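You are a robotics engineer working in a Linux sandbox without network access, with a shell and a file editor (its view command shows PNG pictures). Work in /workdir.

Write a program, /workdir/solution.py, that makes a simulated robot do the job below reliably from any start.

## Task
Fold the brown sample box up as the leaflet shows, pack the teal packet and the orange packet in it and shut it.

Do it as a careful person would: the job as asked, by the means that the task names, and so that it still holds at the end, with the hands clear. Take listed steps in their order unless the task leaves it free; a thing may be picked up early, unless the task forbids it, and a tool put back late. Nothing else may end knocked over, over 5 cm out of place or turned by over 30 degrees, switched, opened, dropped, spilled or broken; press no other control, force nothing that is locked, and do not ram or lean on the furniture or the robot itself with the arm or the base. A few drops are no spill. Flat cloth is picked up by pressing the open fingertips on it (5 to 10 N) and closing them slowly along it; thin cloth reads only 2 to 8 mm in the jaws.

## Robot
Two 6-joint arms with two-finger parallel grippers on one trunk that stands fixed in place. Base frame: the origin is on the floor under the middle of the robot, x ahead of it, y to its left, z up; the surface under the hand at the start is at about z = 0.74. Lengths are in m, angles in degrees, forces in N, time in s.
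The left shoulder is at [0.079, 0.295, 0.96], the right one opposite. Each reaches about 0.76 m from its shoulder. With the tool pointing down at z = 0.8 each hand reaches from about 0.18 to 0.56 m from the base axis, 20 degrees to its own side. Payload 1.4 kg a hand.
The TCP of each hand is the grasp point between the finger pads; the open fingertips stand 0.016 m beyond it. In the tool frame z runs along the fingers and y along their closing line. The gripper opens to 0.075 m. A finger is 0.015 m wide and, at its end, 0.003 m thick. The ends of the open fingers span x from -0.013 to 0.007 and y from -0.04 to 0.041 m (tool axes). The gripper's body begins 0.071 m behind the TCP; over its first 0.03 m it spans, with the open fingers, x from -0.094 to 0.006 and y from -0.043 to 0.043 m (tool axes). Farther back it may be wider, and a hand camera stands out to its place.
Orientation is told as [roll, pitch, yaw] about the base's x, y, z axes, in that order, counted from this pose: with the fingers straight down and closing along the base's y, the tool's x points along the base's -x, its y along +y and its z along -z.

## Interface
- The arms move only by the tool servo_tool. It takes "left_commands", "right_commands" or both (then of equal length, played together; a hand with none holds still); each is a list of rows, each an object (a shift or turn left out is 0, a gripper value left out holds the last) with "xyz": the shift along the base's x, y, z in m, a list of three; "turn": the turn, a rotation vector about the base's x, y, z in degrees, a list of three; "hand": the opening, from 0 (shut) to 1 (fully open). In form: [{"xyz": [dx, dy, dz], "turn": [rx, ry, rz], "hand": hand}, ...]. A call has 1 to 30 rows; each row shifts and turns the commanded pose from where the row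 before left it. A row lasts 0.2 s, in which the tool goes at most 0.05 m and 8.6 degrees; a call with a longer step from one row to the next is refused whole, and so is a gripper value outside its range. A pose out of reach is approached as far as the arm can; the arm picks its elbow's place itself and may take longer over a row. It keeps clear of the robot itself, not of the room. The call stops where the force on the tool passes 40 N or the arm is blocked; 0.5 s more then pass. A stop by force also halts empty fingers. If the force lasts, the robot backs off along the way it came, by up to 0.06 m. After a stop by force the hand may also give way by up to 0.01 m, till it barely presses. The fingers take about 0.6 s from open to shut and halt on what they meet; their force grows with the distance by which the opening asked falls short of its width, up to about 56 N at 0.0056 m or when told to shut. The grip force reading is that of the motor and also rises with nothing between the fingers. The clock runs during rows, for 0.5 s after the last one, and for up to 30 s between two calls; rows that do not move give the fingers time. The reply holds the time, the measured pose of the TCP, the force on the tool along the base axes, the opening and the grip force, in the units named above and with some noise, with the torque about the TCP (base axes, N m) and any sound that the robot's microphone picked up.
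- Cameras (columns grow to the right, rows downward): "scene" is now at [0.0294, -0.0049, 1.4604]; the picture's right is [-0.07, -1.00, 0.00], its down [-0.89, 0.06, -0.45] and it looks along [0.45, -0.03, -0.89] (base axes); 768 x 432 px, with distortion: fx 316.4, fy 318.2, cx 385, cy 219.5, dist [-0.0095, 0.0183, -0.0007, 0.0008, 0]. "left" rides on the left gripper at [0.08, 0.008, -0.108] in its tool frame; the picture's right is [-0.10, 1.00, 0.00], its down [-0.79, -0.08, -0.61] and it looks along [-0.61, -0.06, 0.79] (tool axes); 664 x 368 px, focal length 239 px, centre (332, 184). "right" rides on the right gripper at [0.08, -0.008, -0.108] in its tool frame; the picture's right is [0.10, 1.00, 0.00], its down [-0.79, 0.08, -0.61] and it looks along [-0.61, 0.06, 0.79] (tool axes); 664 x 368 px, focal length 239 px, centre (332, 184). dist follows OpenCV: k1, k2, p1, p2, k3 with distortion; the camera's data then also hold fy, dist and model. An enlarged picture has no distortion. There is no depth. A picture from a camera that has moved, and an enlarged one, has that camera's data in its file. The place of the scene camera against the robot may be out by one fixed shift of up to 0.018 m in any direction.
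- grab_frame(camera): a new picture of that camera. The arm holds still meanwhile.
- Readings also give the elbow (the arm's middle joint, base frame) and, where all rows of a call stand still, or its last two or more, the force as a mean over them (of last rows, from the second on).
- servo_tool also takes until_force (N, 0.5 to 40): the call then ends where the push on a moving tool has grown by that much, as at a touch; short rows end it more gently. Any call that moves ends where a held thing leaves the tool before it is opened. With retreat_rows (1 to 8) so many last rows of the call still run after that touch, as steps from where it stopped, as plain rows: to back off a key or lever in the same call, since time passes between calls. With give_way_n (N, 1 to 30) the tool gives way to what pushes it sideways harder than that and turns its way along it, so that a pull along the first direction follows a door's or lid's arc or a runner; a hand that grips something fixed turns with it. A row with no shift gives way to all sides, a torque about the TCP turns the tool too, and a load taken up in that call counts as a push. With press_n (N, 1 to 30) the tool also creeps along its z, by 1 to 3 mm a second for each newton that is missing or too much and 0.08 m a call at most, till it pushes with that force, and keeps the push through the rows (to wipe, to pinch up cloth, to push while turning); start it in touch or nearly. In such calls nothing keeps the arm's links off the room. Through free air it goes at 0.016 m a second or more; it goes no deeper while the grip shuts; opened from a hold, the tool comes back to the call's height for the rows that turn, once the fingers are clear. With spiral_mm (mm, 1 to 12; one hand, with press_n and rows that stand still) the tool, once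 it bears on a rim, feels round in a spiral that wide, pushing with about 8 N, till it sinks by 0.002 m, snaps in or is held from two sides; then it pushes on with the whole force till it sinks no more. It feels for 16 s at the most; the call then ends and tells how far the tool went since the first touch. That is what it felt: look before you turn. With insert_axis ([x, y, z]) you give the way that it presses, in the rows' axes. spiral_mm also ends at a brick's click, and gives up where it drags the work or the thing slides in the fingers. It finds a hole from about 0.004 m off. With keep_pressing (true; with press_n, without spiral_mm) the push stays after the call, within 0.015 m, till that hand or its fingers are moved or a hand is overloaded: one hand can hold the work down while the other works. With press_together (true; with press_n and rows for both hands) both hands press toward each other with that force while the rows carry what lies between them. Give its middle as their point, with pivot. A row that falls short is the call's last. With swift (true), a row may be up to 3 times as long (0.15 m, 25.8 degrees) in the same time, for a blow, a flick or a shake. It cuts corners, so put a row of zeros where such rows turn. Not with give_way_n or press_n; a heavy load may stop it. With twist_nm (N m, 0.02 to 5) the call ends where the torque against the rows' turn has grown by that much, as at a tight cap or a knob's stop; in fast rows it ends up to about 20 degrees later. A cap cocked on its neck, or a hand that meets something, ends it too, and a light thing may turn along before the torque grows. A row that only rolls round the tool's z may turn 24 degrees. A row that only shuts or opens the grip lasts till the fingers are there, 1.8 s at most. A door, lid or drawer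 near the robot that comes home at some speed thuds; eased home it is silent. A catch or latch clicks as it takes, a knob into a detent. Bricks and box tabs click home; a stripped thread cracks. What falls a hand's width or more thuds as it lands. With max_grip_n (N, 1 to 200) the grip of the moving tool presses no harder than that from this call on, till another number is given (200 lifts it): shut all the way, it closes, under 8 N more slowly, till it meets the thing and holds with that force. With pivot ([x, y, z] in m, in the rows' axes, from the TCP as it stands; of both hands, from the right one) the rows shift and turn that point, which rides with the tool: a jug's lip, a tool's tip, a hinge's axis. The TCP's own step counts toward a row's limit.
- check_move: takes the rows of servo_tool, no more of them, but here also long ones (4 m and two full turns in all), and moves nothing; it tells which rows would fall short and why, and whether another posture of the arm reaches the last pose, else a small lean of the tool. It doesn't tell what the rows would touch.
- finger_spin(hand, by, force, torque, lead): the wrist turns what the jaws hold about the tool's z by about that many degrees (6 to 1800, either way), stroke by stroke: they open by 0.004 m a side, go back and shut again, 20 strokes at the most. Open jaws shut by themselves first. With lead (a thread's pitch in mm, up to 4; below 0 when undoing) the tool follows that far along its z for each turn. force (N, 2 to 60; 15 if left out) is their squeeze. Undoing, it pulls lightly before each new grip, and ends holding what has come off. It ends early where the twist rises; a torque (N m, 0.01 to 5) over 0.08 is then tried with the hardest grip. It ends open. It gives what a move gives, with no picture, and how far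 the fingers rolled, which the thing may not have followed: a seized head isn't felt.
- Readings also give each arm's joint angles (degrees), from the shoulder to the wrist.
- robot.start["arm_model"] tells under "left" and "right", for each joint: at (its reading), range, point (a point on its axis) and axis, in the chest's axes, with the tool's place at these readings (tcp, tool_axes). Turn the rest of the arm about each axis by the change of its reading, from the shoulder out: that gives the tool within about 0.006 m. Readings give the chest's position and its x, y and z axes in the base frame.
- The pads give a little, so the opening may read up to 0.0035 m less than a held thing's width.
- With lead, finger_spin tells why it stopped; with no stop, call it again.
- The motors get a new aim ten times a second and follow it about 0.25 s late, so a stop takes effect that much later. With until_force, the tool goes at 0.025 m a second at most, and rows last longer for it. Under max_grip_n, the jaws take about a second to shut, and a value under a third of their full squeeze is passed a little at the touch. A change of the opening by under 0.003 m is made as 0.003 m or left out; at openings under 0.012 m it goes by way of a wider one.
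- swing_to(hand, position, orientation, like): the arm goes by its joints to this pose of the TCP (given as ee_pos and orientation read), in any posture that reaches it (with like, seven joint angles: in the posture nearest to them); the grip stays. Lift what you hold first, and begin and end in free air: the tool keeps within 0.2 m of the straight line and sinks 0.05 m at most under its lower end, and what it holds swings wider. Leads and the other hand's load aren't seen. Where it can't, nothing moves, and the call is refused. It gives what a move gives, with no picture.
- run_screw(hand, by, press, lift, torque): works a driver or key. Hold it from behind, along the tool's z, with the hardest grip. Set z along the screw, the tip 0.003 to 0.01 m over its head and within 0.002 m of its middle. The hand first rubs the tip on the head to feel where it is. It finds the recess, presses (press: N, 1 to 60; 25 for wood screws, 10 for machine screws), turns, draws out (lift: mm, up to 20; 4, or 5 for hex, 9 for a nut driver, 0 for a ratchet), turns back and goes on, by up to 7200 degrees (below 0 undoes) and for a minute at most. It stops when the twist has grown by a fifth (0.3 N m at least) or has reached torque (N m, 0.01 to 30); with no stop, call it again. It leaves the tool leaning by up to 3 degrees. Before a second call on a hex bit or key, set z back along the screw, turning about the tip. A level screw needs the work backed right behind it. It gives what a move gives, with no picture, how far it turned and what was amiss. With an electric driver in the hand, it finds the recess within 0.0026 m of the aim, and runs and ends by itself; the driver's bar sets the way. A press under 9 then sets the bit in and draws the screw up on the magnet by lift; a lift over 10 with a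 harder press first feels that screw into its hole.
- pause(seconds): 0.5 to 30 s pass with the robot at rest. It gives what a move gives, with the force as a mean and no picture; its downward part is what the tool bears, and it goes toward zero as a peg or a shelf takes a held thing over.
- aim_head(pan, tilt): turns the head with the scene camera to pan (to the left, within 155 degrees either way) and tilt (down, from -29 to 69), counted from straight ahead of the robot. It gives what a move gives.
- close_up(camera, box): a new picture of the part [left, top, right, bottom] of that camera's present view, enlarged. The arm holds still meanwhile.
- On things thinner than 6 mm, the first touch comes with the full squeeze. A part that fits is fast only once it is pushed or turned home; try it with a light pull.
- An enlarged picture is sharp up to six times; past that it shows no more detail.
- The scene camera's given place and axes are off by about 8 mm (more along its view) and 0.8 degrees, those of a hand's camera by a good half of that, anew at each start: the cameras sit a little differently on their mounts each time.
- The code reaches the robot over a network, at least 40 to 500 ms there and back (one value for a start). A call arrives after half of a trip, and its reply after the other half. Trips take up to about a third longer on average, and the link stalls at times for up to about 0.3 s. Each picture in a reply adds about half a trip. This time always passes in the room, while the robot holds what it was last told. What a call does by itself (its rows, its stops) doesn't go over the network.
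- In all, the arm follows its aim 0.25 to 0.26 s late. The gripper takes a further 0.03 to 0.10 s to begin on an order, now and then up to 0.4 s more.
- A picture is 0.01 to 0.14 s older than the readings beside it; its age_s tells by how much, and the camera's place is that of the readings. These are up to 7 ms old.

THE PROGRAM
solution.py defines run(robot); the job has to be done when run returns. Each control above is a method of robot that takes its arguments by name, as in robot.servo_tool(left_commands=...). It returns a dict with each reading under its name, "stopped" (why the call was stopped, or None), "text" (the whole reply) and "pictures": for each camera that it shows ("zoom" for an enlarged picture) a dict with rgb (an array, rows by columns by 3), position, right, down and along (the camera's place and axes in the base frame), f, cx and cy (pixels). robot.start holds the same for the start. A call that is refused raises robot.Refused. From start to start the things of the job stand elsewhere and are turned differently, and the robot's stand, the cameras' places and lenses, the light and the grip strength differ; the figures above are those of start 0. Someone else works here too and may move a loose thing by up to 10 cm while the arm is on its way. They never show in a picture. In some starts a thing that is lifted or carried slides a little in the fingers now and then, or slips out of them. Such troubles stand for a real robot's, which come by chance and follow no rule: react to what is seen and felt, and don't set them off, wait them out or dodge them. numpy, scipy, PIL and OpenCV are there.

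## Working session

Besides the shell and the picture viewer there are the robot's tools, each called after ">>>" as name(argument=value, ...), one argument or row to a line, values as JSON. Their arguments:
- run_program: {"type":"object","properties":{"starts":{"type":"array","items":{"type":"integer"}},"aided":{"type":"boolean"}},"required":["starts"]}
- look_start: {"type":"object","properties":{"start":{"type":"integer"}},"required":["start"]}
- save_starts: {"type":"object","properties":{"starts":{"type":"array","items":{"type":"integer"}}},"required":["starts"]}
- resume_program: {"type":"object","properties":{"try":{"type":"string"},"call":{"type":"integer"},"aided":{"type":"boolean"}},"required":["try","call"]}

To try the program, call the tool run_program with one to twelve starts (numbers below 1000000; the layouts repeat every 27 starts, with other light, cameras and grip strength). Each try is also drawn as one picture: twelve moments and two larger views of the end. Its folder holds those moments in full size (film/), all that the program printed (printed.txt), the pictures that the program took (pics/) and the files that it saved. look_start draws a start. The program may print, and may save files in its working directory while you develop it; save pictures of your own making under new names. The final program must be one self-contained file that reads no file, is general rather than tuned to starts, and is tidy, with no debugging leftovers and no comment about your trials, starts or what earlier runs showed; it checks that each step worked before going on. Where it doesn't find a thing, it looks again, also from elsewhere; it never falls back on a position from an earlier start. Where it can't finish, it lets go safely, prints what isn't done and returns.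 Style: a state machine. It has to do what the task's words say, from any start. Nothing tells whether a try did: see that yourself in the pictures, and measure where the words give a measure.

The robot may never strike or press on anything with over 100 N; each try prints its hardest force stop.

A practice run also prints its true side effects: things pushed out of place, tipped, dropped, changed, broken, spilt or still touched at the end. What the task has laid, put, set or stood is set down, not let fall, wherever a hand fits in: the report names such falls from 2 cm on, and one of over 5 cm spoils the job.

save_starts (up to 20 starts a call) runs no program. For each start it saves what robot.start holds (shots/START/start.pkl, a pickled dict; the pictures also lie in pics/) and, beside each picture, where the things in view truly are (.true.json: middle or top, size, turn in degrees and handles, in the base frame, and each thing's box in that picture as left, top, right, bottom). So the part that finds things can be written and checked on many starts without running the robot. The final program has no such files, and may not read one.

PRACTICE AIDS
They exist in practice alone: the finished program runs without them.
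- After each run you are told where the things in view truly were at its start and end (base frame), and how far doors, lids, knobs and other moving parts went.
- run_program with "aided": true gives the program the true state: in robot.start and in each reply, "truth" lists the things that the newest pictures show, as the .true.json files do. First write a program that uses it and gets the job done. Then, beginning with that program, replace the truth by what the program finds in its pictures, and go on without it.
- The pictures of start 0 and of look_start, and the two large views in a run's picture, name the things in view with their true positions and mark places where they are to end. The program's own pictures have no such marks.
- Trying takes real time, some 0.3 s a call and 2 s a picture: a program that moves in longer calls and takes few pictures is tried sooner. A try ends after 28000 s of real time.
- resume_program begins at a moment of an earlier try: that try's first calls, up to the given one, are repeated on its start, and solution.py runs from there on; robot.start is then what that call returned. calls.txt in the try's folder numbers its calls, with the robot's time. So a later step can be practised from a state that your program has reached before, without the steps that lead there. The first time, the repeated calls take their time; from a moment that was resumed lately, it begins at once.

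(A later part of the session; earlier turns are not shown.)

```bash
cd /workdir; sed -n 288,309p src/i_job.py; cat dev/x.py; cat dev/harness.py; cat dev/off.py
```

```text
        push, hold = self.team_up(self.folding_team)
        arm = push.arm
        self.begin(hold, self.carton.pose)
        self.begin(push, self.carton.pose)
        self.confirm()
        self.pin(hold, self.carton.pose, BEAR_DOWN)
        keys = push.on(self.carton.pose)
        self.rig.follow(arm, [keys[0][0]])
        self.rig.settle(arm)
        self.unsure = {"front": 30, "inner": 30}
        for opening, stage in itertools.groupby(keys, key=lambda key: key[1]):
            self.rig.grip(arm, opening, max_grip_n=15)
            self.rig.insist(arm, [pose for pose, _ in stage], np.eye(3) if opening > 0.05 else [UP], 0.045, 5 * MM)
        self.held[arm] = Pinch(arm, "front", 0, 0, 0, 1)
        self.pinch_walls(arm, keys[-1][0])
        self.carton = self.carton.bent(FOLDED_FRONT)
        self.let_go(hold.arm)
        if not self.locked:
            self.press_tabs(arm)
        self.let_go(arm)
        self.look()
        return self.decide
F0=[None]
def tr(rig,r,*a,**k):
    job=JOB[0]
    if STATE[0]=='shut' and rig.robot.truth and len(job.held)==2:
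        c=true_carton(rig.robot,job.carton)
        if F0[0] is None: F0[0]=c.pose
        f=lambda p:(job.carton.pose.inverse()(p([0,0,TIP]))/MM).round().astype(int)
        say('S',(F0[0].inverse()(c.pose.p)/MM).round().astype(int),round(wrap(c.yaw-heading(F0[0].R[:,0]))),'tilt',round(c.tilt),[round(c.angles[n]) for n in ('back','lid','flap','wing+','wing-')],*[f'{arm.name[0]}{f(arm.pose)}{f(arm.pose)-f(arm.goal)}' for arm in job.held])
    if STATE[0]=='lock_front' and rig.robot.truth and job.unsure.get('inner') and len(a)>1 and a[1]==0.3:
        arm=list(a[0])[0];c=true_carton(rig.robot,job.carton);f=lambda p:(job.carton.pose.inverse()(p([0,0,TIP]))/MM).round().astype(int)
        if c.angles['front']>80 or c.angles['top']>15: say('L',arm.name[0],f(arm.pose),f(arm.goal),[round(c.angles[n]) for n in ('side+','front ear+','front','top','inner')],np.round(np.array(rig.robot.last[arm.name+'_contact_force'])@c.pose.R).astype(int),round(c.tilt))
after(Rig,'drive',tr)
STATE=[None]
_step=Job.step
def step_(s,state): STATE[0]=state.__name__;F0[0]=None;return _step(s,state)
Job.step=step_
after(Rig,'bear_down',lambda s,r,arm,f:say('bear',f,s.robot.last[arm.name+'_contact_force'],(JOB[0].carton.pose.inverse()(arm.pose([0,0,TIP]))/MM).round(),T()))


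# ======================= dev harness
import pickle, sys, types, base64, zlib, traceback, io, time
Arm.drift=np.zeros(6);Arm.mishaps=[]
_print=print;LOGF=[None]
def print(*a,loud=False,**k):
    if LOGF[0]: _print(*a,file=LOGF[0],flush=True)
    if loud or not LOGF[0]: _print(*a,**k)
np.set_printoptions(precision=3, suppress=True, linewidth=220)
TN={'side+':'right side','side-':'left side','front ear+':'right front ear','front ear-':'left front ear','back ear+':'right back ear','back ear-':'left back ear','front':'front wall','top':'wall top','inner':'inner wall','back':'back wall','lid':'lid','flap':'lid flap','wing+':'right lid wing','wing-':'left lid wing'}
SHORT={n:''.join(w[0] for w in n.rstrip('+-').split())+(n[-1] if n[-1] in '+-' else '') for n in HINGES};SHORT['flap']='fl'
_m=types.ModuleType('sol');sys.modules['sol']=_m
for _k,_v in list(globals().items()):
    if isinstance(_v,type) and _v.__module__==Pose.__module__ and _k!='Pose': _v.__module__='sol';setattr(_m,_k,_v)
Pose.__module__='sol';_m.Pose=Pose
def _getstate(v): return {k:x for k,x in v.__dict__.items() if k not in('tint','card','layers')}
def _setstate(v,d):
    v.__dict__.update(d)
    pic={'rgb':v.rgb,'right':v.R[:,0],'down':v.R[:,1],'along':v.R[:,2],'position':v.position,'f':v.f[0],'fy':v.f[1],'cx':v.middle[0]+.5,'cy':v.middle[1]+.5}
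    w=View(pic,v.grey);v.tint,v.card,v.layers=w.tint,w.card,w.layers
View.__getstate__=_getstate;View.__setstate__=_setstate
class Spy:
    def __init__(s,robot,n=0,truth=None):
        s.robot,s.n,s.truth,s.start,s.Refused=robot,n,truth or {},robot.start,robot.Refused;s.fresh=set();s.last=robot.start;s.see(robot.start)
    def see(s,r):
        if 'truth' in r: s.fresh=set()
        for o in r.get('truth',[]): k=o['name'].replace('brown sample box ','');s.truth[k]=o;s.fresh.add(k)
    def __getattr__(s,name):
        def f(**a):
            r=getattr(s.robot,name)(**a);s.n+=1;s.see(r)
            if 'left_ee_pos' in r: s.last=r
            extra=[l for l in r['text'].split('\n') if any(w in l.lower() for w in('sound','click','thud','reach','short','stop','heard')) and 'stops so far' not in l]
            if r['stopped'] or extra: print('   !!',s.n,name,[e.replace('hand out of reach, approached as far as the arm can','OOR')[:150 if 'reach' in e else 70] for e in extra] or r['stopped'])
            return r
        return f
def true_carton(spy,guess):
    T=spy.truth
    if 'brown sample box' not in T: return guess
    ang={n:T[t]['now'] if t in T else guess.angles[n] for n,t in TN.items()}
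    b=T['brown sample box'];A=[np.zeros(3)];B=[np.array(b['centre'])];a=[];bb=[]
    for n in('side+','side-','front','back'):
        if TN[n] in spy.fresh:
            o=T[TN[n]];A.append(PANELS[n].pivot);B.append(np.array(o['pivot']));a.append(PANELS[n].axis*.08);bb.append(np.array(o['axis'])*.08)
    if len(A)<3: return Carton.lying(*b['centre'][:2],b['yaw'],ang)
    A,B=np.array(A),np.array(B)
    R=Rotation.align_vectors(np.vstack([B-B.mean(0),bb]),np.vstack([A-A.mean(0),a]))[0].as_matrix()
    p=B.mean(0)-R@A.mean(0)
    if b['tilt']<.7 and p[2]<.7425: return Carton.lying(*p[:2],heading(R[:,0]),ang)
    return Carton(Pose(p,R),ang)
def tell(c): return f"({c.pose.p[0]*1e3:.0f},{c.pose.p[1]*1e3:.0f}) yaw {c.yaw:.1f} "+(f'tilt {c.tilt:.0f} ' if c.tilt>.5 else '')+' '.join(f'{SHORT[n]}={a:.0f}' for n,a in c.angles.items() if abs(a)>1.5 and not(c.angles['inner']>93 and n[0] in 'sfti' and n!='flap' or c.angles['back']>25 and 'ear' in n))
JOB=[None]
def T(): return tell(true_carton(JOB[0].rig.robot,JOB[0].carton)) if JOB[0].rig.robot.truth else ''
def say(*a): print(f' [{JOB[0].rig.robot.n}]',*a)
def after(cls,name,f):
    old=getattr(cls,name)
    def new(self,*a,**k):
        r=old(self,*a,**k);f(self,r,*a,**k);return r
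    new.__name__=name;setattr(cls,name,new)
_take=Bench.take
def take(s,r,*a,**k): say('pinch',r.arm.name,r.name,r.choice);return _take(s,r,*a,**k)
Bench.take=take
_carry=Bench.carry
def carry(s,goal,*a): say('carry to',goal.pose.p[:2],round(goal.yaw));_carry(s,goal,*a)
Bench.carry=carry
after(Rig,'wait',lambda s,r,t:t>1 and say('held',t,T()))
after(Rig,'squeeze',lambda s,r,arm,o,f:say('squeezed',o,arm.width,s.robot.last[arm.name+'_grip_force'],[round(true_carton(s.robot,JOB[0].carton).angles[n],1) for n in('front','top','inner')]))
after(Rig,'insist',lambda s,r,arm,p,*a,**k:say('insist',((arm.pose.p-p[-1].p)@JOB[0].carton.pose.R/MM).round(),'lead',round(np.linalg.norm(arm.goal.p-p[-1].p)/MM),T()))
def _cal_done(c):
    v=c.state*c.DOUBT
    print('  cal',len(c.sightings),'L',v[:6].round(1),(v[6:9]*1e3).round(1),'R',v[12:18].round(1),(v[18:21]*1e3).round(1),'head',(v[24:27]*1e3).round(1),'miss',np.linalg.norm(c.misfit(c.state)[33:].reshape(-1,6),axis=1).round(1))
CAL=[None]
after(Job,'calibrate',lambda s,r:(_cal_done(CAL[0]),say('blank',tell(s.carton),'| T',T()),pickle.dump((CAL[0].sightings,CAL[0].state,true_carton(s.rig.robot,s.carton)),open('cal.pkl','wb'))))
def hands(job):
    for a in job.rig.arms:
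        print('    ',a.name[0],'err',((a.pose.p-a.goal.p)*1e3).round(1),np.degrees(twist_of(a.pose.R@a.goal.R.T)).round(1),'w',a.width,'F',job.rig.robot.last[a.name+'_contact_force'])
def diff(c,t,names=()):
    d=(c.pose.p-t.pose.p)*1e3
    return f'{d[0]:.1f} {d[1]:.1f} {wrap(c.yaw-t.yaw):.1f}'+(f' TILT {c.tilt:.0f}/{t.tilt:.0f}' if abs(c.tilt-t.tilt)>2 else '')+''.join(f' {SHORT[n]}={c.angles[n]:.0f}/{t.angles[n]:.0f}' for n in HINGES if n in names or abs(c.angles[n]-t.angles[n])>3.5)
_measure=Job.measure
def measure(job,views,doubt):
    spy=job.rig.robot;t=true_carton(spy,job.carton);e=job.carton
    pickle.dump((views,e,(doubt,),{'locked':job.locked,'held':[bool(h) for h in job.held.values()]},t,set(spy.fresh)),open(f'obs_{spy.n:04d}.pkl','wb'))
    fit=_measure(job,views,doubt);d=fit.carton.pose.apart(e.pose)
    tips=' '.join(v.arm.name[0]+str(((v.arm.chain(v.joints+v.arm.errors+q)[3].p-v.arm.chain(v.joints+v.arm.errors)[3].p)*1e3).round().astype(int)).replace(' ',',') for v,q in zip(views[1:],fit.drifts[1:]) if np.abs(q).max()>.05)
    if spy.truth: print(f' [{spy.n}] look m={fit.match:.2f}/{fit.count:.0f} moved {d[0]*1e3:.0f},{d[1]:.0f} err',diff(fit.carton,t,[n for n in doubt if doubt[n]>3]),tips)
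    else: print(f' [{spy.n}] look m={fit.match:.2f}/{fit.count:.0f} moved {d[0]*1e3:.0f},{d[1]:.0f}',tell(fit.carton),tips)
    return fit
Job.measure=measure
_cal=Calibration.__init__
def cal_init(s,rig,carton):
    _cal(s,rig,carton);CAL[0]=s
Calibration.__init__=cal_init
TRUE0=[None]
def save(job,label):
    spy=job.rig.robot;job.rig.robot=None;ov=job.overview
    if ov is not None:
        job.overview=types.SimpleNamespace(**{k:getattr(ov,k) for k in('camera','position','R','f','middle','size')})
    pickle.dump((job,label,spy.n,spy.truth),open(f'ck_{spy.n:04d}_{label}.pkl','wb'));job.rig.robot=spy;job.overview=ov
    print(f"=== {spy.n} t={spy.last['time_s']:.0f} real={time.time()-T0:.0f} {label}",T())
def load(robot):
    job,label,n,truth=pickle.loads(zlib.decompress(base64.b64decode(min(RESUME,key=lambda r:abs(r[0]-robot.start['time_s']))[1])));job.rig.robot=Spy(robot,n,truth)
    ov=View.__new__(View);ov.__dict__.update(job.overview.__dict__);job.overview=ov
    fresh=Job(robot)
    if 'laid' not in job.__dict__: job.laid=set(job.packed)
    for a in job.rig.arms: a.mishaps=list(a.mishaps)
    for k,v in fresh.__dict__.items(): job.__dict__.setdefault(k,v)
    for k,v in fresh.rig.__dict__.items(): job.rig.__dict__.setdefault(k,v)
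    return job,label
T0=time.time()
def run(robot):
    LOGF[0]=open('log.txt','w')
    if RESUME and robot.start['time_s']>0: job,label=load(robot);state=getattr(job,GOTO or label)
    else: job=Job(Spy(robot));state=job.survey
    JOB[0]=job;trail=[];troubles=0
    try:
        while state:
            name=state.__name__
            def spied():
                try: return state()
                except (Trouble,ValueError) as e:
                    print(f'TROUBLE [{job.rig.robot.n}] {name}:',str(e)[:150],[f.name for f in traceback.extract_tb(sys.exc_info()[2])][2:],loud=True);hands(job);raise
            spied.__name__=name
            state=job.step(spied)
            if name!='decide': trail.append(name)
            if state!=job.decide: save(job,state.__name__ if state else 'end')
            troubles+=state==job.recover
            if state and state.__name__==STOP or troubles>MAXT: break
    except Exception:
        e=sys.exc_info();print('CRASH',repr(e[1])[:200],[f'{f.name}:{f.lineno}' for f in traceback.extract_tb(e[2])][1:],loud=True);hands(job)
    t=job.rig.robot.truth
    if t: print('TRUE',[t[TN[n]]['now'] for n in('front','top','inner','back','lid','flap')],[(job.carton.pose.inverse()(t[c+' packet']['centre'])/MM).round().tolist() for c in COLOURS],loud=True)
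    print('END',job.rig.robot.n,f'real={time.time()-T0:.0f}',' '.join(f'{k}x{n}' if n>1 else k for k,n in[(k,len(list(g))) for k,g in itertools.groupby(trail)]),'|',tell(job.carton),'gape',round(job.carton.gape,1),loud=True)
_settle=Rig.settle
def settle(rig,arm,within=1.0*MM):
    HIST.clear();_settle(rig,arm,within);d,a=arm.pose.apart(arm.goal)
    if d>within+2.5*MM or len(HIST)>5:
        print(f'   ?? settle {arm.name} left {d*1e3:.1f}mm {a:.1f}deg',(arm.joints-arm.wanted).round(1),'elbow',arm.wanted[2].round())
        for h in HIST: print('      hist',*h)
HIST=[]
_ll=Arm.learn_lag
def learn_lag(arm):
    HIST.append((round(arm.pose.apart(arm.goal)[0]*1e3,1),'err',(arm.joints-arm.wanted).round(1)[1:4],'lag',(arm.solve(arm.aim,True)-arm.joints).round(1)[1:4],'way',arm.way.round(1)[1:4]));_ll(arm)
Arm.learn_lag=learn_lag
Rig.settle=settle

def local(job,c): 
    t=job.rig.robot.truth
    if not t: return ''
    o=t[c+' packet'];k=true_carton(job.rig.robot,job.carton)
    return f"{c} at {(k.pose.inverse()(o['centre'])/MM).round()} yaw {wrap(2*(o['yaw']-k.yaw))/2:.0f} tilt {o['tilt']}"
after(Job,'lift',lambda s,r,c,arm,g:say('lifted',arm.name,arm.width,s.rig.robot.last[arm.name+'_grip_force']))
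after(Job,'set_down',lambda s,r,c,put:say('set down',local(s,c),'seen',s.packed.get(c),'grip',[i for i,R in enumerate(PACKET_GRIPS) if R is put.R]))
"""offline: whole program + harness, with checkpoints"""
import glob,pickle,sys,json,time
for f in sorted(glob.glob('/workdir/src/*.py')): exec(compile(open(f).read(),f,'exec'))
MAXT=3;RESUME=GOTO=STOP=None
exec(compile(open('/workdir/dev/harness.py').read(),'harness','exec'))
st0=pickle.load(open('/workdir/shots/0/start.pkl','rb'));L,Rt=Arm('left',st0),Arm('right',st0)
def ck(f): return pickle.load(open(glob.glob('/workdir/runs/'+f+'*')[0],'rb'))[0]
def obs(f): return pickle.load(open(glob.glob('/workdir/runs/'+f+'*')[0],'rb'))
def draw(carton,view,col=(0,255,0),im=None,k=1):
    if im is None: im=cv2.resize(view.rgb[...,::-1].copy(),None,fx=k,fy=k)
    o=Outline(carton,view)
    for p,n,t,a,b,fr in zip(o.pixels,o.normal,o.tangent,o.inner,o.outer,o.free):
        for d in {a,b}:
            q=(p+n*d+.5)*k-.5
            cv2.line(im,tuple(np.int32((q-t*1.5)*16)),tuple(np.int32((q+t*1.5)*16)),col if fr else (255,255,0),1,cv2.LINE_AA,4)
    return im
def mont(ims,cols,f='/workdir/pics/m.png',size=None):
    size=size or ims[0].shape[1::-1]
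    ims=[cv2.resize(i,size,interpolation=cv2.INTER_AREA) for i in ims];ims+=[np.zeros_like(ims[0])]*(-len(ims)%cols)
    cv2.imwrite(f,np.vstack([np.hstack(ims[k:k+cols]) for k in range(0,len(ims),cols)]))
def posed(arm,pose,w=PINCHED):
    a=Arm(arm.name,st0);a.joints=a.wanted=a.joints_for(pose);a.pose=pose;a.width=a.opening=w;return a
def bodies(arm,pose,w=PINCHED): return np.vstack(arm.bodies(arm.joints_for(pose),w))
def fmt(r): return '   --    ' if r[0] is None else f'{r[1]:5.2f} '+str(r[0].choice).replace(' ','')
def cyl(x,y,r=.028,h=.055): return np.array([[x+r*np.cos(a),y+r*np.sin(a),TABLE+z] for a in np.arange(0,6.28,.5) for z in(.01,.03,h)])
def fix(views):
    for v in views:
        v.play=np.zeros((6,6))
        if v.arm:
            a=v.arm;a.__dict__.setdefault('drift',np.zeros(6));a.joints=v.joints;a.pose=a.pose_of(a.joints);v.play=a.play_of(v.position)
    return views
```

```bash
cd /workdir; grep -n "folding_keys" -A32 src_v3/i_job.py | sed -n 1,34p; for s in 6 13; do echo == $s; grep -n "lock_front\| L " runs/082_start$s/log.txt | cut -c1-220 | head -48; done
```

```text
241:    def folding_keys(self):
242-        """The way (y, z, tilt, opening) by which the inner wall is brought up, over the ears and down.
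243-
244-        While it is straight, the back of the inner finger pushes it. Once it is bent, the outer finger raises the front.
245-        """
246-        now = Carton(Pose(), self.carton.angles)
247-        up = now.bent({"front": 90, "top": now.angles["top"] + 15})
248-        start, way = now.bent({"front": now.angles["front"] - 20}), []
249-        if now.angles["top"] + now.angles["inner"] < 60:
250-            for state in through([start, up, up.bent({"top": 92, "inner": 18})], 15):
251-                face, edge = (state.on("inner", 0, -116.5 - out, -2)[1:] / MM for out in (31, 45))
252-                z = min(face[1], edge[1] - 17) if edge[0] < face[0] else face[1]
253-                way.append((min(face[0], edge[0] - 0.36 * (edge[1] - z)) - 25, z, 0, 46))
254-            way.insert(0, (min(way[0][0], now.on("inner", 0, -164.5)[1] / MM - 39), *way[0][1:]))
255-        else:
256-            for state, tilt in [(state, 35) for state in between(start, up)] + [(up, 22), (up, 10)]:
257-                way.append((*state.on("front", 0, -100, -2)[1:] / MM + 33 * toward(tilt)[:2], tilt, 66))
258-        y, z, tilt, opening = way[0]
259-        return [(y, z + 40, tilt, opening), *way, (-50, 27, 0, 46), (-47, 22, 0, 32), (-49, 14, 0, 26)]
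260-
261-    def wall_press(self, arm, joints, carton):
262-        """The other hand's easiest way onto the top of the front wall, beside the arm that pinches it."""
263-        edgewise = itertools.product([-58], (0, -20, -35, 20), (45, 30, 60), (0, 180, 35, 215, -35, 145))
264-        flatwise = [(-58 + 8 * np.sign(across), across, along, spin)
265-                    for across in (-50, -60, 50, 60) for along in (0, 20, 35) for spin in (90, 270)]
266-        presses = [Stroke(self.rig.other(arm), [(end * 55, y, 51 + z, 0, 0) for z in (HOVER, -3)],
267-                          turn(ACROSS, across) @ turn(ALONG, end * along) @ axes(-UP, toward(spin)))
268-                   for y, across, along, spin in [*edgewise, *flatwise] for end in (1, -1)]
269-        return best_helper(presses, arm, [joints], PINCHED, carton.pose, self.surroundings())
270-
271-    def folding_team(self, carton):
272-        pushes = [push for x in (0, -22, 22)
273:                  for push in strokes(self.rig.arms, [(x, *key) for key in self.folding_keys()])]
274-        holds = pins(self.rig.arms, [(x, y, 1.5) for y in (95, 135, 175) for x in (0, -40, 40)
== 6
2:  cal 19 L [-0.1 -0.6  0.9 -4.7  0.3  0.7] [-6.9 -2.2 -0.9] R [-0.8 -0.8  1.3 -3.8  0.2  0.8] [ 2.9 -1.5 -1.3] head [ 13.5 -10.4   3. ] miss [0.5 2.9 3.6 5.5 1.9 3.2 2.4 2.4 1.8 3.4 2.  1.7 1.3 1.6 1.3 1.9 2.5 2.2 2.9]
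69:=== 379 t=806 real=990 lock_front (407,-58) yaw -149.3 s+=86 fe+=88 be+=92 s-=86 fe-=89 be-=88 f=49
75: [419] L l [   0 -116   68] [   0 -110   69] [86, 88, 81, 4, 3] [ 1 -7  1] 0
76: [420] L l [  0 -89  74] [  0 -82  74] [86, 90, 90, 6, 5] [  1 -11   0] 3
77: [421] L l [  0 -82  73] [  1 -71  70] [86, 90, 91, 11, 9] [  2 -10   1] 3
78: [422] L l [  0 -83  68] [  2 -62  64] [86, 93, 91, 14, 11] [-1 -9  4] 0
79: [423] L l [  0 -81  69] [  2 -51  63] [85, 102, 91, 16, 11] [  0 -16   4] 0
80: [424] L l [  1 -80  70] [  2 -43  61] [85, 108, 92, 18, 11] [  0 -14   5] 0
81: [425] L l [  1 -79  70] [  1 -37  58] [85, 112, 92, 19, 11] [ -1 -14   8] 0
82: [426] L l [  1 -72  66] [  1 -29  50] [85, 116, 92, 48, 9] [ -1 -13   8] 0
84: [428] L l [  0 -69  60] [  0 -54  50] [85, 109, 92, 66, 6] [-4  5  2] 0
85: [429] L l [  0 -68  57] [  0 -54  38] [85, 109, 92, 72, 6] [-1  0  8] 0
86: [430] L l [  0 -68  57] [  0 -54  30] [85, 109, 92, 73, 6] [-1 -6 12] 0
87: [431] L l [  1 -68  57] [  0 -54  21] [85, 109, 92, 73, 6] [-1 -9 14] 0
88: [432] L l [  0 -68  56] [  0 -50   2] [86, 109, 92, 76, 6] [ -3 -11  19] 0
89: [433] L l [  0 -69  55] [  0 -50  -7] [86, 109, 91, 77, 6] [-5 -6 22] 0
90: [434] L l [  1 -68  55] [  0 -50 -18] [86, 110, 91, 78, 6] [ -5 -13  25] 0
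92: [436] L l [  0 -61  53] [  0 -47  22] [91, 112, 91, 90, 3] [-4 -8  9] 0
93: [437] L l [  1 -62  53] [  0 -47  10] [91, 112, 91, 90, 3] [-4 -8 16] 0
94: [438] L l [  1 -62  52] [  0 -47  -2] [91, 112, 91, 90, 3] [-4 -9 20] 0
95: [439] L l [  1 -61  52] [  0 -47 -14] [91, 112, 91, 91, 3] [ -4 -10  24] 0
97: [441] L l [  1 -58  52] [  0 -49  14] [92, 112, 91, 92, 2] [-9  7  9] 0
98: [442] L l [  0 -58  51] [  0 -49   2] [92, 112, 91, 92, 2] [-3 -7 18] 0
99: [443] L l [  1 -58  51] [  0 -49 -10] [92, 111, 91, 92, 2] [-4 -9 22] 0
100: [444] L l [  1 -57  51] [  0 -49 -22] [92, 111, 91, 92, 2] [ -4 -14  26] 0
104:TROUBLE [450] lock_front: the inner wall did not fold down ['pinch_walls']
107:lock_front: the inner wall did not fold down
110:=== 464 t=942 real=1158 lock_front (443,-92) yaw -135.5 s+=86 fe+=90 be+=91 s-=86 fe-=91 be-=88 f=53 t=54
112: [480] L l [-22 -68  78] [-22 -68  79] [86, 90, 53, 54, 1] [ 1 -3  0] 0
113: [481] L l [-22 -72  37] [-22 -67  39] [86, 90, 38, 54, 1] [-1 -1  2] 0
114: [482] L l [-22 -58  47] [-22 -54  50] [86, 90, 50, 54, 1] [  2 -10   2] 0
115: [483] L l [-22 -52  52] [-21 -45  58] [86, 90, 58, 54, 1] [-1 -7  0] 1
116: [484] L l [-22 -41  53] [-21 -29  64] [86, 90, 76, 54, 1] [ 0 -9  2] 0
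117: [485] L l [-22 -37  57] [-21 -24  68] [86, 90, 81, 54, 1] [-1 -9  1] 1
118: [486] L l [-22 -42  53] [-21 -36  60] [86, 90, 74, 54, 1] [-1  6 -2] 0
119: [487] L l [-22 -47  50] [-20 -44  55] [86, 90, 65, 54, 1] [-1  6 -2] 0
121: [489] L l [-23 -58  41] [-22 -49  49] [86, 90, 63, 36, -3] [-1  4  0] 0
122: [490] L l [-22 -58  47] [-22 -49  58] [86, 90, 60, 36, -2] [ 0  3 -3] 4
124: [492] L l [-22 -54  51] [-22 -46  54] [86, 90, 64, 43, -2] [  0 -12  -1] 6
125: [493] L l [-22 -53  45] [-22 -46  46] [86, 90, 67, 43, -2] [ 0 -3  2] 4
126: [494] L l [-22 -51  40] [-22 -45  39] [86, 90, 73, 43, -2] [ 0 -7  0] 2
127: [495] L l [-22 -51  32] [-22 -45  27] [86, 90, 76, 43, -1] [ 0 -1  2] 0
129: [497] L l [-23 -52  25] [-22 -47  22] [86, 90, 76, 44, -1] [-1 10 -1] 0
131: [499] L l [-23 -54  24] [-22 -49  14] [86, 90, 79, 42, -2] [-2 14  0] 0
132: [500] L l [-22 -56  22] [-22 -49   2] [86, 90, 76, 45, -1] [-1  2  9] 0
133: [501] L l [-22 -57  22] [-22 -49  -8] [86, 90, 75, 47, -1] [-2  3 12] 0
134: [502] L l [-22 -63  19] [-22 -49 -17] [86, 90, 68, 54, 0] [-1  1 13] 0
139:TROUBLE [509] lock_front: the inner wall did not fold down ['pinch_walls']
== 13
2:  cal 19 L [-0.4 -0.6  1.3 -2.2  0.3 -0.3] [ 0.1 -1.3  2.6] R [-0.  -0.5  1.  -0.8 -2.   0.8] [-0.5  0.5  1.3] head [-1.3 -4.4 14.2] miss [0.5 1.5 3.4 3.5 2.2 2.7 1.8 2.9 3.1 3.1 1.2 3.7 1.7 2.1 3.7 1.3 2.2 1.9 1.8]
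67:=== 378 t=890 real=1040 lock_front (384,-21) yaw 180.0 s+=85 fe+=89 be+=91 s-=85 fe-=92 be-=94 f=50
69: [401] L l [  -1 -110   71] [   6 -108   66] [85, 89, 83, 4, 3] [ 2 -6  1] 0
70: [402] L l [ -1 -91  72] [  7 -86  68] [85, 90, 90, 6, 6] [ 4 -6  1] 0
71: [403] L l [  0 -86  71] [  8 -73  67] [85, 92, 91, 11, 8] [ 2 -8  2] 0
72: [404] L l [  0 -84  72] [  8 -65  66] [85, 97, 91, 12, 9] [ 3 -9  3] 0
73: [405] L l [  0 -80  71] [  7 -55  62] [85, 107, 92, 19, 10] [  4 -10   5] 0
74: [406] L l [  0 -73  66] [  7 -48  57] [85, 108, 92, 46, 10] [ 3 -9  5] 0
75: [407] L l [  0 -70  62] [  7 -46  54] [84, 108, 92, 60, 10] [ 3 -9  5] 0
77: [409] L l [ -2 -67  58] [  0 -54  50] [84, 106, 92, 70, 9] [ 3 -4  7] 0
78: [410] L l [ -2 -67  57] [  0 -54  41] [85, 106, 92, 70, 10] [ 2 -2 12] 0
79: [411] L l [ -2 -66  56] [  0 -54  32] [85, 106, 92, 71, 11] [ 2 -2 16] 0
80: [412] L l [ -2 -67  55] [  0 -54  25] [85, 107, 91, 72, 13] [ 6 -5 20] 0
81: [413] L l [ -2 -64  50] [  0 -50   7] [90, 109, 91, 85, 11] [ 12 -11  26] 0
82: [414] L l [-14 -53  46] [  0 -50  -5] [90, 109, 91, 84, 17] [ 9 -8 30] 0
83: [415] L l [-25 -42  34] [  0 -50  -7] [90, 105, 91, 61, 58] [ 4 -4 17] 0
84: [416] L l [-12 -44   7] [  0 -50   0] [89, 89, 85, 77, 51] [-7  7 -3] 0
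85: [417] L l [-12 -44   7] [  0 -50   1] [89, 89, 85, 77, 51] [-3  2 -1] 0
86: [418] L l [-13 -42  18] [  0 -50  13] [88, 89, 84, 74, 50] [-3  3 -4] 4
87: [419] L l [-12 -40  27] [  0 -50  24] [89, 89, 83, 71, 52] [-3  4 -7] 6
89: [421] L l [-12 -41  27] [  0 -47  22] [89, 89, 82, 67, 58] [ 1 -3  0] 6
91: [423] L l [-11 -43  20] [  0 -49  14] [89, 89, 82, 64, 64] [-2  1  1] 5
92: [424] L l [-11 -45  14] [  0 -49   7] [89, 89, 83, 63, 66] [ 3 -4  2] 3
98:TROUBLE [439] lock_front: the inner wall did not fold down ['pinch_walls']
101:lock_front: the inner wall did not fold down
104:=== 453 t=1011 real=1203 lock_front (379,-30) yaw -178.8 s+=85 fe+=89 be+=91 s-=85 fe-=89 be-=94 f=53 t=18 i=79
106: [465] L l [ 22 -70  76] [ 22 -69  76] [85, 89, 53, 18, 79] [-3  1 -1] 0
107: [466] L l [ 22 -85  28] [ 22 -68  36] [85, 80, 0, 54, 88] [-3 -5  5] 0
108: [467] L l [ 21 -75  32] [ 23 -57  42] [85, 80, 0, 53, 103] [-3 -4 -4] 0
109: [468] L l [ 22 -61  42] [ 23 -51  46] [85, 85, 10, 51, 108] [ 0 -2 -2] 0
110: [469] L l [ 22 -61  42] [ 22 -61  39] [85, 86, 10, 50, 111] [ 4 -1  5] 0
111: [470] L l [ 22 -62  43] [ 22 -65  41] [85, 86, 7, 46, 111] [-3  2 -4] 0
112: [471] L l [ 23 -58  50] [ 22 -58  49] [85, 86, 16, 44, 105] [ 2 -3 -1] 0
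113: [472] L l [ 20 -46  57] [ 21 -46  55] [84, 90, 24, 43, 102] [ 1 -2 -1] 0
114: [473] L l [ 20 -38  58] [ 24 -36  56] [84, 93, 26, 42, 103] [ 4 -3  2] 0
115: [474] L l [ 20 -43  52] [ 25 -47  46] [84, 90, 19, 43, 110] [-1  1  4] 0
116: [475] L l [ 21 -48  49] [ 27 -53  43] [84, 90, 13, 43, 112] [0 1 3] 0
118: [477] L l [ 22 -47  52] [ 22 -49  49] [84, 92, 19, 36, 95] [-2  0 -1] 0
119: [478] L l [ 20 -45  41] [ 22 -46  40] [84, 91, 18, 28, 79] [ 7 -5  1] 0
120: [479] L l [ 20 -45  39] [ 22 -46  38] [83, 91, 18, 28, 79] [ 3 -4  0] 0
121: [480] L l [ 22 -45  27] [ 22 -45  27] [83, 90, 18, 28, 79] [-1  0  3] 0
123: [482] L l [ 22 -48  22] [ 22 -47  22] [83, 90, 18, 28, 79] [-1  3  2] 0
125: [484] L l [ 22 -50  14] [ 22 -49  14] [83, 92, 18, 28, 79] [1 0 2] 0
129:TROUBLE [490] lock_front: the inner wall did not fold down ['pinch_walls']
132:lock_front: the inner wall did not fold down
140:=== 530 t=1159 real=1394 lock_front (382,-20) yaw -178.4 s+=84 fe+=89 be+=91 s-=85 fe-=92 be-=94 f=49 t=28 i=78
146: [563] L l [ 21 -69  75] [ 22 -70  74] [84, 89, 49, 28, 78] [-2  0 -3] 0
147: [564] L l [ 19 -86  32] [ 23 -70  33] [84, 89, 3, 48, 89] [ 0 -5  5] 0
```

```bash
cd /workdir; ls runs | sed 's/_start.*//' | uniq -c | tail -22; grep -H "^TROUBLE" runs/07[0-9]_*/log.txt runs/08*/log.txt | cut -c1-190
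```

```text
      1 061
      1 062
      1 063
      1 064
      2 065
      1 066
      1 067
      1 068
      1 069
      1 070
      1 071
      4 072
      8 073
     12 074
      1 075
     12 076
      1 077
      1 078
      1 079
      1 080
      1 081
     12 082
runs/072_start1/log.txt:TROUBLE [111] second_side: the left hand has no good grip on the side- ['grasp']
runs/072_start1/log.txt:TROUBLE [470] lock_front: a move was cut short (stopped in row 3 (right hand): the force on the tool passed its limit at 40 N (the readings are from after the stop); 
runs/072_start1/log.txt:TROUBLE [484] turn_ear: there is no place for the carton that suits the next step ['prepare', 'arrange']
runs/072_start1/log.txt:TROUBLE [493] turn_ear: there is no place for the carton that suits the next step ['prepare', 'arrange']
runs/072_start4/log.txt:TROUBLE [114] square_side: the left hand has no good grip on the side- ['prepare', 'arrange', 'carry', 'carry', 'grasp']
runs/072_start4/log.txt:TROUBLE [204] second_side: the right hand has no good grip on the side+ ['grasp']
runs/072_start4/log.txt:TROUBLE [234] second_side: the right hand has no good grip on the side+ ['grasp']
runs/072_start4/log.txt:TROUBLE [264] second_side: the right hand has no good grip on the side+ ['grasp']
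runs/072_start5/log.txt:TROUBLE [384] lock_front: the inner wall did not fold down []
runs/072_start5/log.txt:TROUBLE [698] square_wing: the right arm cannot reach that far ['follow', 'path_through']
runs/072_start5/log.txt:TROUBLE [718] lay_flat: the carton does not look as it should ['grasp', 'take', 'take', 'confirm', 'look']
runs/072_start5/log.txt:TROUBLE [727] square_wing: there is no place for the carton that suits the next step ['arrange']
runs/072_start7/log.txt:TROUBLE [423] lock_front: the inner wall did not fold down []
runs/072_start7/log.txt:TROUBLE [731] lay_flat: a move was cut short (out of reach) ['let_go', 'withdraw', 'follow', 'drive', 'play']
runs/072_start7/log.txt:TROUBLE [1144] pack: the left arm cannot reach that far ['pick_up', 'follow', 'path_through']
runs/072_start7/log.txt:TROUBLE [1145] recover: the left arm cannot reach there ['free_hands', 'bring', 'travel']
runs/073_start1/log.txt:TROUBLE [463] lock_front: a move was cut short (stopped in row 1 (left hand): the held thing left the tool; the commanded pose is now the measured one) ['follow', 'dr
runs/073_start1/log.txt:TROUBLE [504] lock_front: a move was cut short (stopped in row 2 (left hand): the held thing left the tool; the commanded pose is now the measured one) ['new', 'squee
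runs/073_start1/log.txt:TROUBLE [920] pack: the teal packet is not where it was ['pick_up']
runs/073_start11/log.txt:TROUBLE [485] lock_front: the tabs did not click home ['press_tabs']
runs/073_start11/log.txt:TROUBLE [564] lock_front: a move was cut short (stopped in row 1 (left hand): the held thing left the tool; the commanded pose is now the measured one) ['follow', 'd
runs/073_start11/log.txt:TROUBLE [633] lock_front: a move was cut short (stopped in row 4 (left hand): the held thing left the tool; the commanded pose is now the measured one) ['let_go', 'w
runs/073_start11/log.txt:TROUBLE [921] square_wing: the left arm cannot reach that far ['new', 'insist', 'follow', 'path_through']
runs/073_start11/log.txt:TROUBLE [970] square_wing: the left arm cannot reach that far ['new', 'insist', 'follow', 'path_through']
runs/073_start14/log.txt:TROUBLE [360] turn_ear: the right fingers did not close on the back ear- ['prepare', 'grasp', 'take', 'take']
runs/073_start14/log.txt:TROUBLE [495] lock_front: a move was cut short (stopped in row 1 (left hand): the held thing left the tool; the commanded pose is now the measured one) ['press_tabs'
runs/073_start14/log.txt:TROUBLE [538] lock_front: a move was cut short (stopped in row 3 (left hand): the held thing left the tool; the commanded pose is now the measured one) ['follow', 'd
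runs/073_start14/log.txt:TROUBLE [832] bend_flap: the left arm cannot reach that far ['bend_on_lid', 'prepare', 'grasp', 'take', 'take', 'follow', 'path_through']
runs/073_start2/log.txt:TROUBLE [433] lock_front: a move was cut short (stopped in row 1 (left hand): the held thing left the tool; the commanded pose is now the measured one) ['follow', 'dr
runs/073_start2/log.txt:TROUBLE [725] bend_flap: a move was cut short (stopped in row 1 (left hand): the force on the tool passed its limit at 40 N (the readings are from after the stop); th
runs/073_start2/log.txt:TROUBLE [728] recover: a move was cut short (stopped in row 5 (left hand): the force on the tool passed its limit at 40 N (the readings are from after the stop); the 
runs/073_start2/log.txt:TROUBLE [731] recover: a move was cut short (stopped in row 7 (left hand): the force on the tool passed its limit at 40 N (the readings are from after the stop); the 
runs/073_start3/log.txt:TROUBLE [304] turn_ear: the right arm cannot reach that far ['prepare', 'grasp', 'take', 'take', 'follow', 'path_through']
runs/073_start4/log.txt:TROUBLE [537] lock_front: the tabs did not click home ['press_tabs']
runs/073_start4/log.txt:TROUBLE [672] lock_front: a move was cut short (stopped in row 1 (left hand): the held thing left the tool; the commanded pose is now the measured one) ['follow', 'dr
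runs/073_start5/log.txt:TROUBLE [454] lock_front: the inner wall did not fold down []
runs/073_start5/log.txt:TROUBLE [503] lock_front: a move was cut short (stopped in row 2 (left hand): the held thing left the tool; the commanded pose is now the measured one) ['new', 'squee
runs/073_start5/log.txt:TROUBLE [549] lock_front: a move was cut short (stopped in row 2 (left hand): the held thing left the tool; the commanded pose is now the measured one) ['new', 'squee
runs/073_start7/log.txt:TROUBLE [439] lock_front: a move was cut short (stopped in row 2 (left hand): the held thing left the tool; the commanded pose is now the measured one) ['new', 'squee
runs/074_start27/log.txt:TROUBLE [831] pack: the orange packet is not where it was ['pick_up']
runs/074_start27/log.txt:TROUBLE [851] pack: the orange packet is not where it was ['pick_up']
runs/074_start27/log.txt:TROUBLE [869] pack: the orange packet is not where it was ['pick_up']
runs/074_start27/log.txt:TROUBLE [887] pack: the orange packet is not where it was ['pick_up']
runs/074_start27/log.txt:TROUBLE [905] pack: the orange packet is not where it was ['pick_up']
runs/074_start27/log.txt:TROUBLE [923] pack: the orange packet is not where it was ['pick_up']
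runs/074_start33/log.txt:TROUBLE [392] raise_front: there is no place for the carton that suits the next step ['roll', 'prepare', 'arrange']
runs/074_start35/log.txt:TROUBLE [108] second_side: the left hand has no good grip on the side- ['grasp']
runs/074_start35/log.txt:TROUBLE [121] second_side: the right hand has no good grip on the side+ ['arrange', 'carry', 'carry', 'grasp']
runs/074_start35/log.txt:TROUBLE [130] second_side: the right hand has no good grip on the side+ ['arrange', 'carry', 'carry', 'grasp']
runs/074_start35/log.txt:TROUBLE [139] second_side: the right hand has no good grip on the side+ ['arrange', 'carry', 'carry', 'grasp']
runs/074_start35/log.txt:TROUBLE [148] second_side: the right hand has no good grip on the side+ ['arrange', 'carry', 'carry', 'grasp']
runs/074_start35/log.txt:TROUBLE [157] second_side: the right hand has no good grip on the side+ ['arrange', 'carry', 'carry', 'grasp']
runs/074_start36/log.txt:TROUBLE [567] square_wing: a move was cut short (out of reach) ['follow', 'drive', 'play']
runs/074_start36/log.txt:TROUBLE [713] lay_flat: a move was cut short (out of reach) ['let_go', 'withdraw', 'follow', 'drive', 'play']
runs/074_start37/log.txt:TROUBLE [870] pack: a move was cut short (stopped in row 9 (left hand): the held thing left the tool; the commanded pose is now the measured one) ['bring', 'travel',
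runs/074_start38/log.txt:TROUBLE [890] pack: there is no place for the carton that suits the next step ['arrange']
runs/074_start39/log.txt:TROUBLE [627] square_wing: the carton does not look as it should ['look']
runs/074_start39/log.txt:TROUBLE [695] bend_flap: the left arm cannot reach that far ['bend_on_lid', 'prepare', 'grasp', 'take', 'take', 'follow', 'path_through']
runs/074_start39/log.txt:TROUBLE [902] shut: a wing has caught on the side of the box []
runs/074_start39/log.txt:TROUBLE [915] shut: the left hand has no good grip on the side- ['team_up', 'arrange', 'carry', 'carry', 'grasp']
runs/074_start39/log.txt:TROUBLE [924] recover: the carton does not look as it should ['look']
runs/074_start39/log.txt:TROUBLE [933] recover: the carton does not look as it should ['look']
runs/074_start42/log.txt:TROUBLE [147] second_side: a move was cut short (out of reach) ['overbend', 'let_go', 'grip', 'play']
runs/074_start47/log.txt:TROUBLE [858] shut: a wing has caught on the side of the box []
runs/074_start47/log.txt:TROUBLE [871] recover: the carton does not look as it should ['look']
runs/074_start47/log.txt:TROUBLE [880] recover: the carton does not look as it should ['look']
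runs/074_start47/log.txt:TROUBLE [889] recover: the carton does not look as it should ['look']
runs/074_start47/log.txt:TROUBLE [898] recover: the carton does not look as it should ['look']
runs/074_start47/log.txt:TROUBLE [907] recover: the carton does not look as it should ['look']
runs/076_start18/log.txt:TROUBLE [925] shut: the carton does not look as it should ['look']
runs/076_start21/log.txt:TROUBLE [260] turn_ear: the carton does not look as it should ['overbend', 'look']
runs/076_start22/log.txt:TROUBLE [482] lock_front: the tabs did not click home ['press_tabs']
runs/076_start22/log.txt:TROUBLE [546] lock_front: the inner wall did not fold down ['pinch_walls']
runs/076_start22/log.txt:TROUBLE [601] lock_front: the inner wall did not fold down ['pinch_walls']
runs/076_start22/log.txt:TROUBLE [682] lock_front: the carton has moved ['press_tabs', 'confirm']
runs/076_start22/log.txt:TROUBLE [746] lock_front: the inner wall did not fold down ['pinch_walls']
runs/076_start22/log.txt:TROUBLE [857] lock_front: the tabs did not click home ['press_tabs']
runs/076_start24/log.txt:TROUBLE [468] lock_front: no free way for the right arm ['press_tabs', 'begin', 'travel', 'route']
runs/076_start24/log.txt:TROUBLE [757] square_wing: a move led out of reach ['new', 'insist', 'drive', 'play', 'after_shortfall']
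runs/076_start25/log.txt:TROUBLE [458] lock_front: the tabs did not click home ['press_tabs']
runs/076_start25/log.txt:TROUBLE [555] lock_front: the tabs did not click home ['press_tabs']
runs/076_start25/log.txt:TROUBLE [620] lock_front: the inner wall did not fold down ['pinch_walls']
runs/076_start25/log.txt:TROUBLE [724] lock_front: the tabs did not click home ['press_tabs']
runs/076_start25/log.txt:TROUBLE [807] lock_front: the tabs did not click home ['press_tabs']
runs/076_start25/log.txt:TROUBLE [877] lock_front: no free way for the right arm ['press_tabs', 'begin', 'travel', 'route']
runs/076_start54/log.txt:TROUBLE [492] lock_front: the tabs did not click home ['press_tabs']
runs/076_start54/log.txt:TROUBLE [575] lock_front: the tabs did not click home ['press_tabs']
runs/076_start54/log.txt:TROUBLE [655] lock_front: the tabs did not click home ['press_tabs']
runs/076_start54/log.txt:TROUBLE [743] lock_front: the tabs did not click home ['press_tabs']
runs/076_start54/log.txt:TROUBLE [851] lock_front: the tabs did not click home ['press_tabs']
runs/076_start54/log.txt:TROUBLE [909] lock_front: the inner wall did not fold down ['pinch_walls']
runs/076_start66/log.txt:TROUBLE [275] turn_ear: the carton does not look as it should ['overbend', 'look']
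runs/076_start66/log.txt:TROUBLE [420] lock_front: the inner wall did not fold down ['pinch_walls']
runs/076_start66/log.txt:TROUBLE [515] lock_front: the tabs did not click home ['press_tabs']
runs/076_start66/log.txt:TROUBLE [620] lock_front: the tabs did not click home ['press_tabs']
runs/076_start66/log.txt:TROUBLE [733] lock_front: the tabs did not click home ['press_tabs']
runs/076_start66/log.txt:TROUBLE [825] lock_front: the tabs did not click home ['press_tabs']
runs/076_start69/log.txt:TROUBLE [261] turn_ear: the carton does not look as it should ['overbend', 'look']
runs/076_start69/log.txt:TROUBLE [708] bend_flap: a move was cut short (stopped in row 1 (left hand): the force on the tool passed its limit at 40 N (the readings are from after the stop); t
runs/076_start69/log.txt:TROUBLE [711] recover: a move was cut short (stopped in row 4 (left hand): the force on the tool passed its limit at 40 N (the readings are from after the stop); the
runs/076_start69/log.txt:TROUBLE [714] recover: a move was cut short (stopped in row 3 (left hand): the force on the tool passed its limit at 40 N (the readings are from after the stop); the
runs/076_start69/log.txt:TROUBLE [717] recover: a move was cut short (stopped in row 4 (left hand): the force on the tool passed its limit at 40 N (the readings are from after the stop); the
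runs/078_start69/log.txt:TROUBLE [273] turn_ear: the carton does not look as it should ['ob', 'overbend', 'look']
runs/079_start69/log.txt:TROUBLE [270] turn_ear: the carton does not look as it should ['ob', 'overbend', 'look']
runs/080_start69/log.txt:TROUBLE [268] turn_ear: end ['ob']
runs/082_start10/log.txt:TROUBLE [417] lock_front: the inner wall did not fold down ['pinch_walls']
runs/082_start10/log.txt:TROUBLE [500] lock_front: the inner wall did not fold down ['pinch_walls']
runs/082_start12/log.txt:TROUBLE [410] lock_front: the carton has moved ['press_tabs', 'confirm']
runs/082_start13/log.txt:TROUBLE [439] lock_front: the inner wall did not fold down ['pinch_walls']
runs/082_start13/log.txt:TROUBLE [490] lock_front: the inner wall did not fold down ['pinch_walls']
runs/082_start13/log.txt:TROUBLE [590] lock_front: the inner wall did not fold down ['pinch_walls']
runs/082_start13/log.txt:TROUBLE [687] lock_front: the inner wall did not fold down ['pinch_walls']
runs/082_start13/log.txt:TROUBLE [787] lock_front: the inner wall did not fold down ['pinch_walls']
runs/082_start13/log.txt:TROUBLE [848] lock_front: a move was cut short (stopped in row 14 (right hand): the force on the tool passed its limit at 47 N (the readings are from after the stop)
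runs/082_start13/log.txt:TROUBLE [908] lock_front: the inner wall did not fold down ['pinch_walls']
runs/082_start15/log.txt:TROUBLE [141] second_side: there is no way to pinch the side- ['grasp', 'feasible']
runs/082_start15/log.txt:TROUBLE [193] second_side: there is no way to pinch the side- ['grasp', 'feasible']
runs/082_start15/log.txt:TROUBLE [564] lock_front: the inner wall did not fold down ['pinch_walls']
runs/082_start15/log.txt:TROUBLE [583] lock_front: the carton does not look as it should ['team_up', 'arrange', 'carry', 'carry', 'grasp', 'take', 'take', 'confirm', 'look']
runs/082_start15/log.txt:TROUBLE [592] recover: the carton does not look as it should ['look']
runs/082_start15/log.txt:TROUBLE [605] lock_front: the carton does not look as it should ['team_up', 'arrange', 'carry', 'carry', 'grasp', 'take', 'take', 'confirm', 'look']
runs/082_start15/log.txt:TROUBLE [624] lock_front: the right fingers did not close on the side+ ['team_up', 'arrange', 'carry', 'carry', 'grasp', 'take', 'take']
runs/082_start31/log.txt:TROUBLE [11] survey: the blank is not to be seen []
runs/082_start49/log.txt:TROUBLE [434] lock_front: the inner wall did not fold down ['pinch_walls']
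runs/082_start49/log.txt:TROUBLE [448] recover: the carton does not look as it should ['look']
runs/082_start49/log.txt:TROUBLE [457] recover: the carton does not look as it should ['look']
runs/082_start49/log.txt:TROUBLE [466] recover: the carton does not look as it should ['look']
runs/082_start49/log.txt:TROUBLE [475] recover: the carton does not look as it should ['look']
runs/082_start49/log.txt:TROUBLE [484] recover: the carton does not look as it should ['look']
runs/082_start49/log.txt:TROUBLE [493] recover: the carton does not look as it should ['look']
runs/082_start6/log.txt:TROUBLE [450] lock_front: the inner wall did not fold down ['pinch_walls']
runs/082_start6/log.txt:TROUBLE [509] lock_front: the inner wall did not fold down ['pinch_walls']
runs/082_start6/log.txt:TROUBLE [574] lock_front: the inner wall did not fold down ['pinch_walls']
runs/082_start81/log.txt:TROUBLE [453] lock_front: a move led out of reach ['press_tabs', 'new', 'bear_down', 'new', 'drive', 'play', 'after_shortfall']
```

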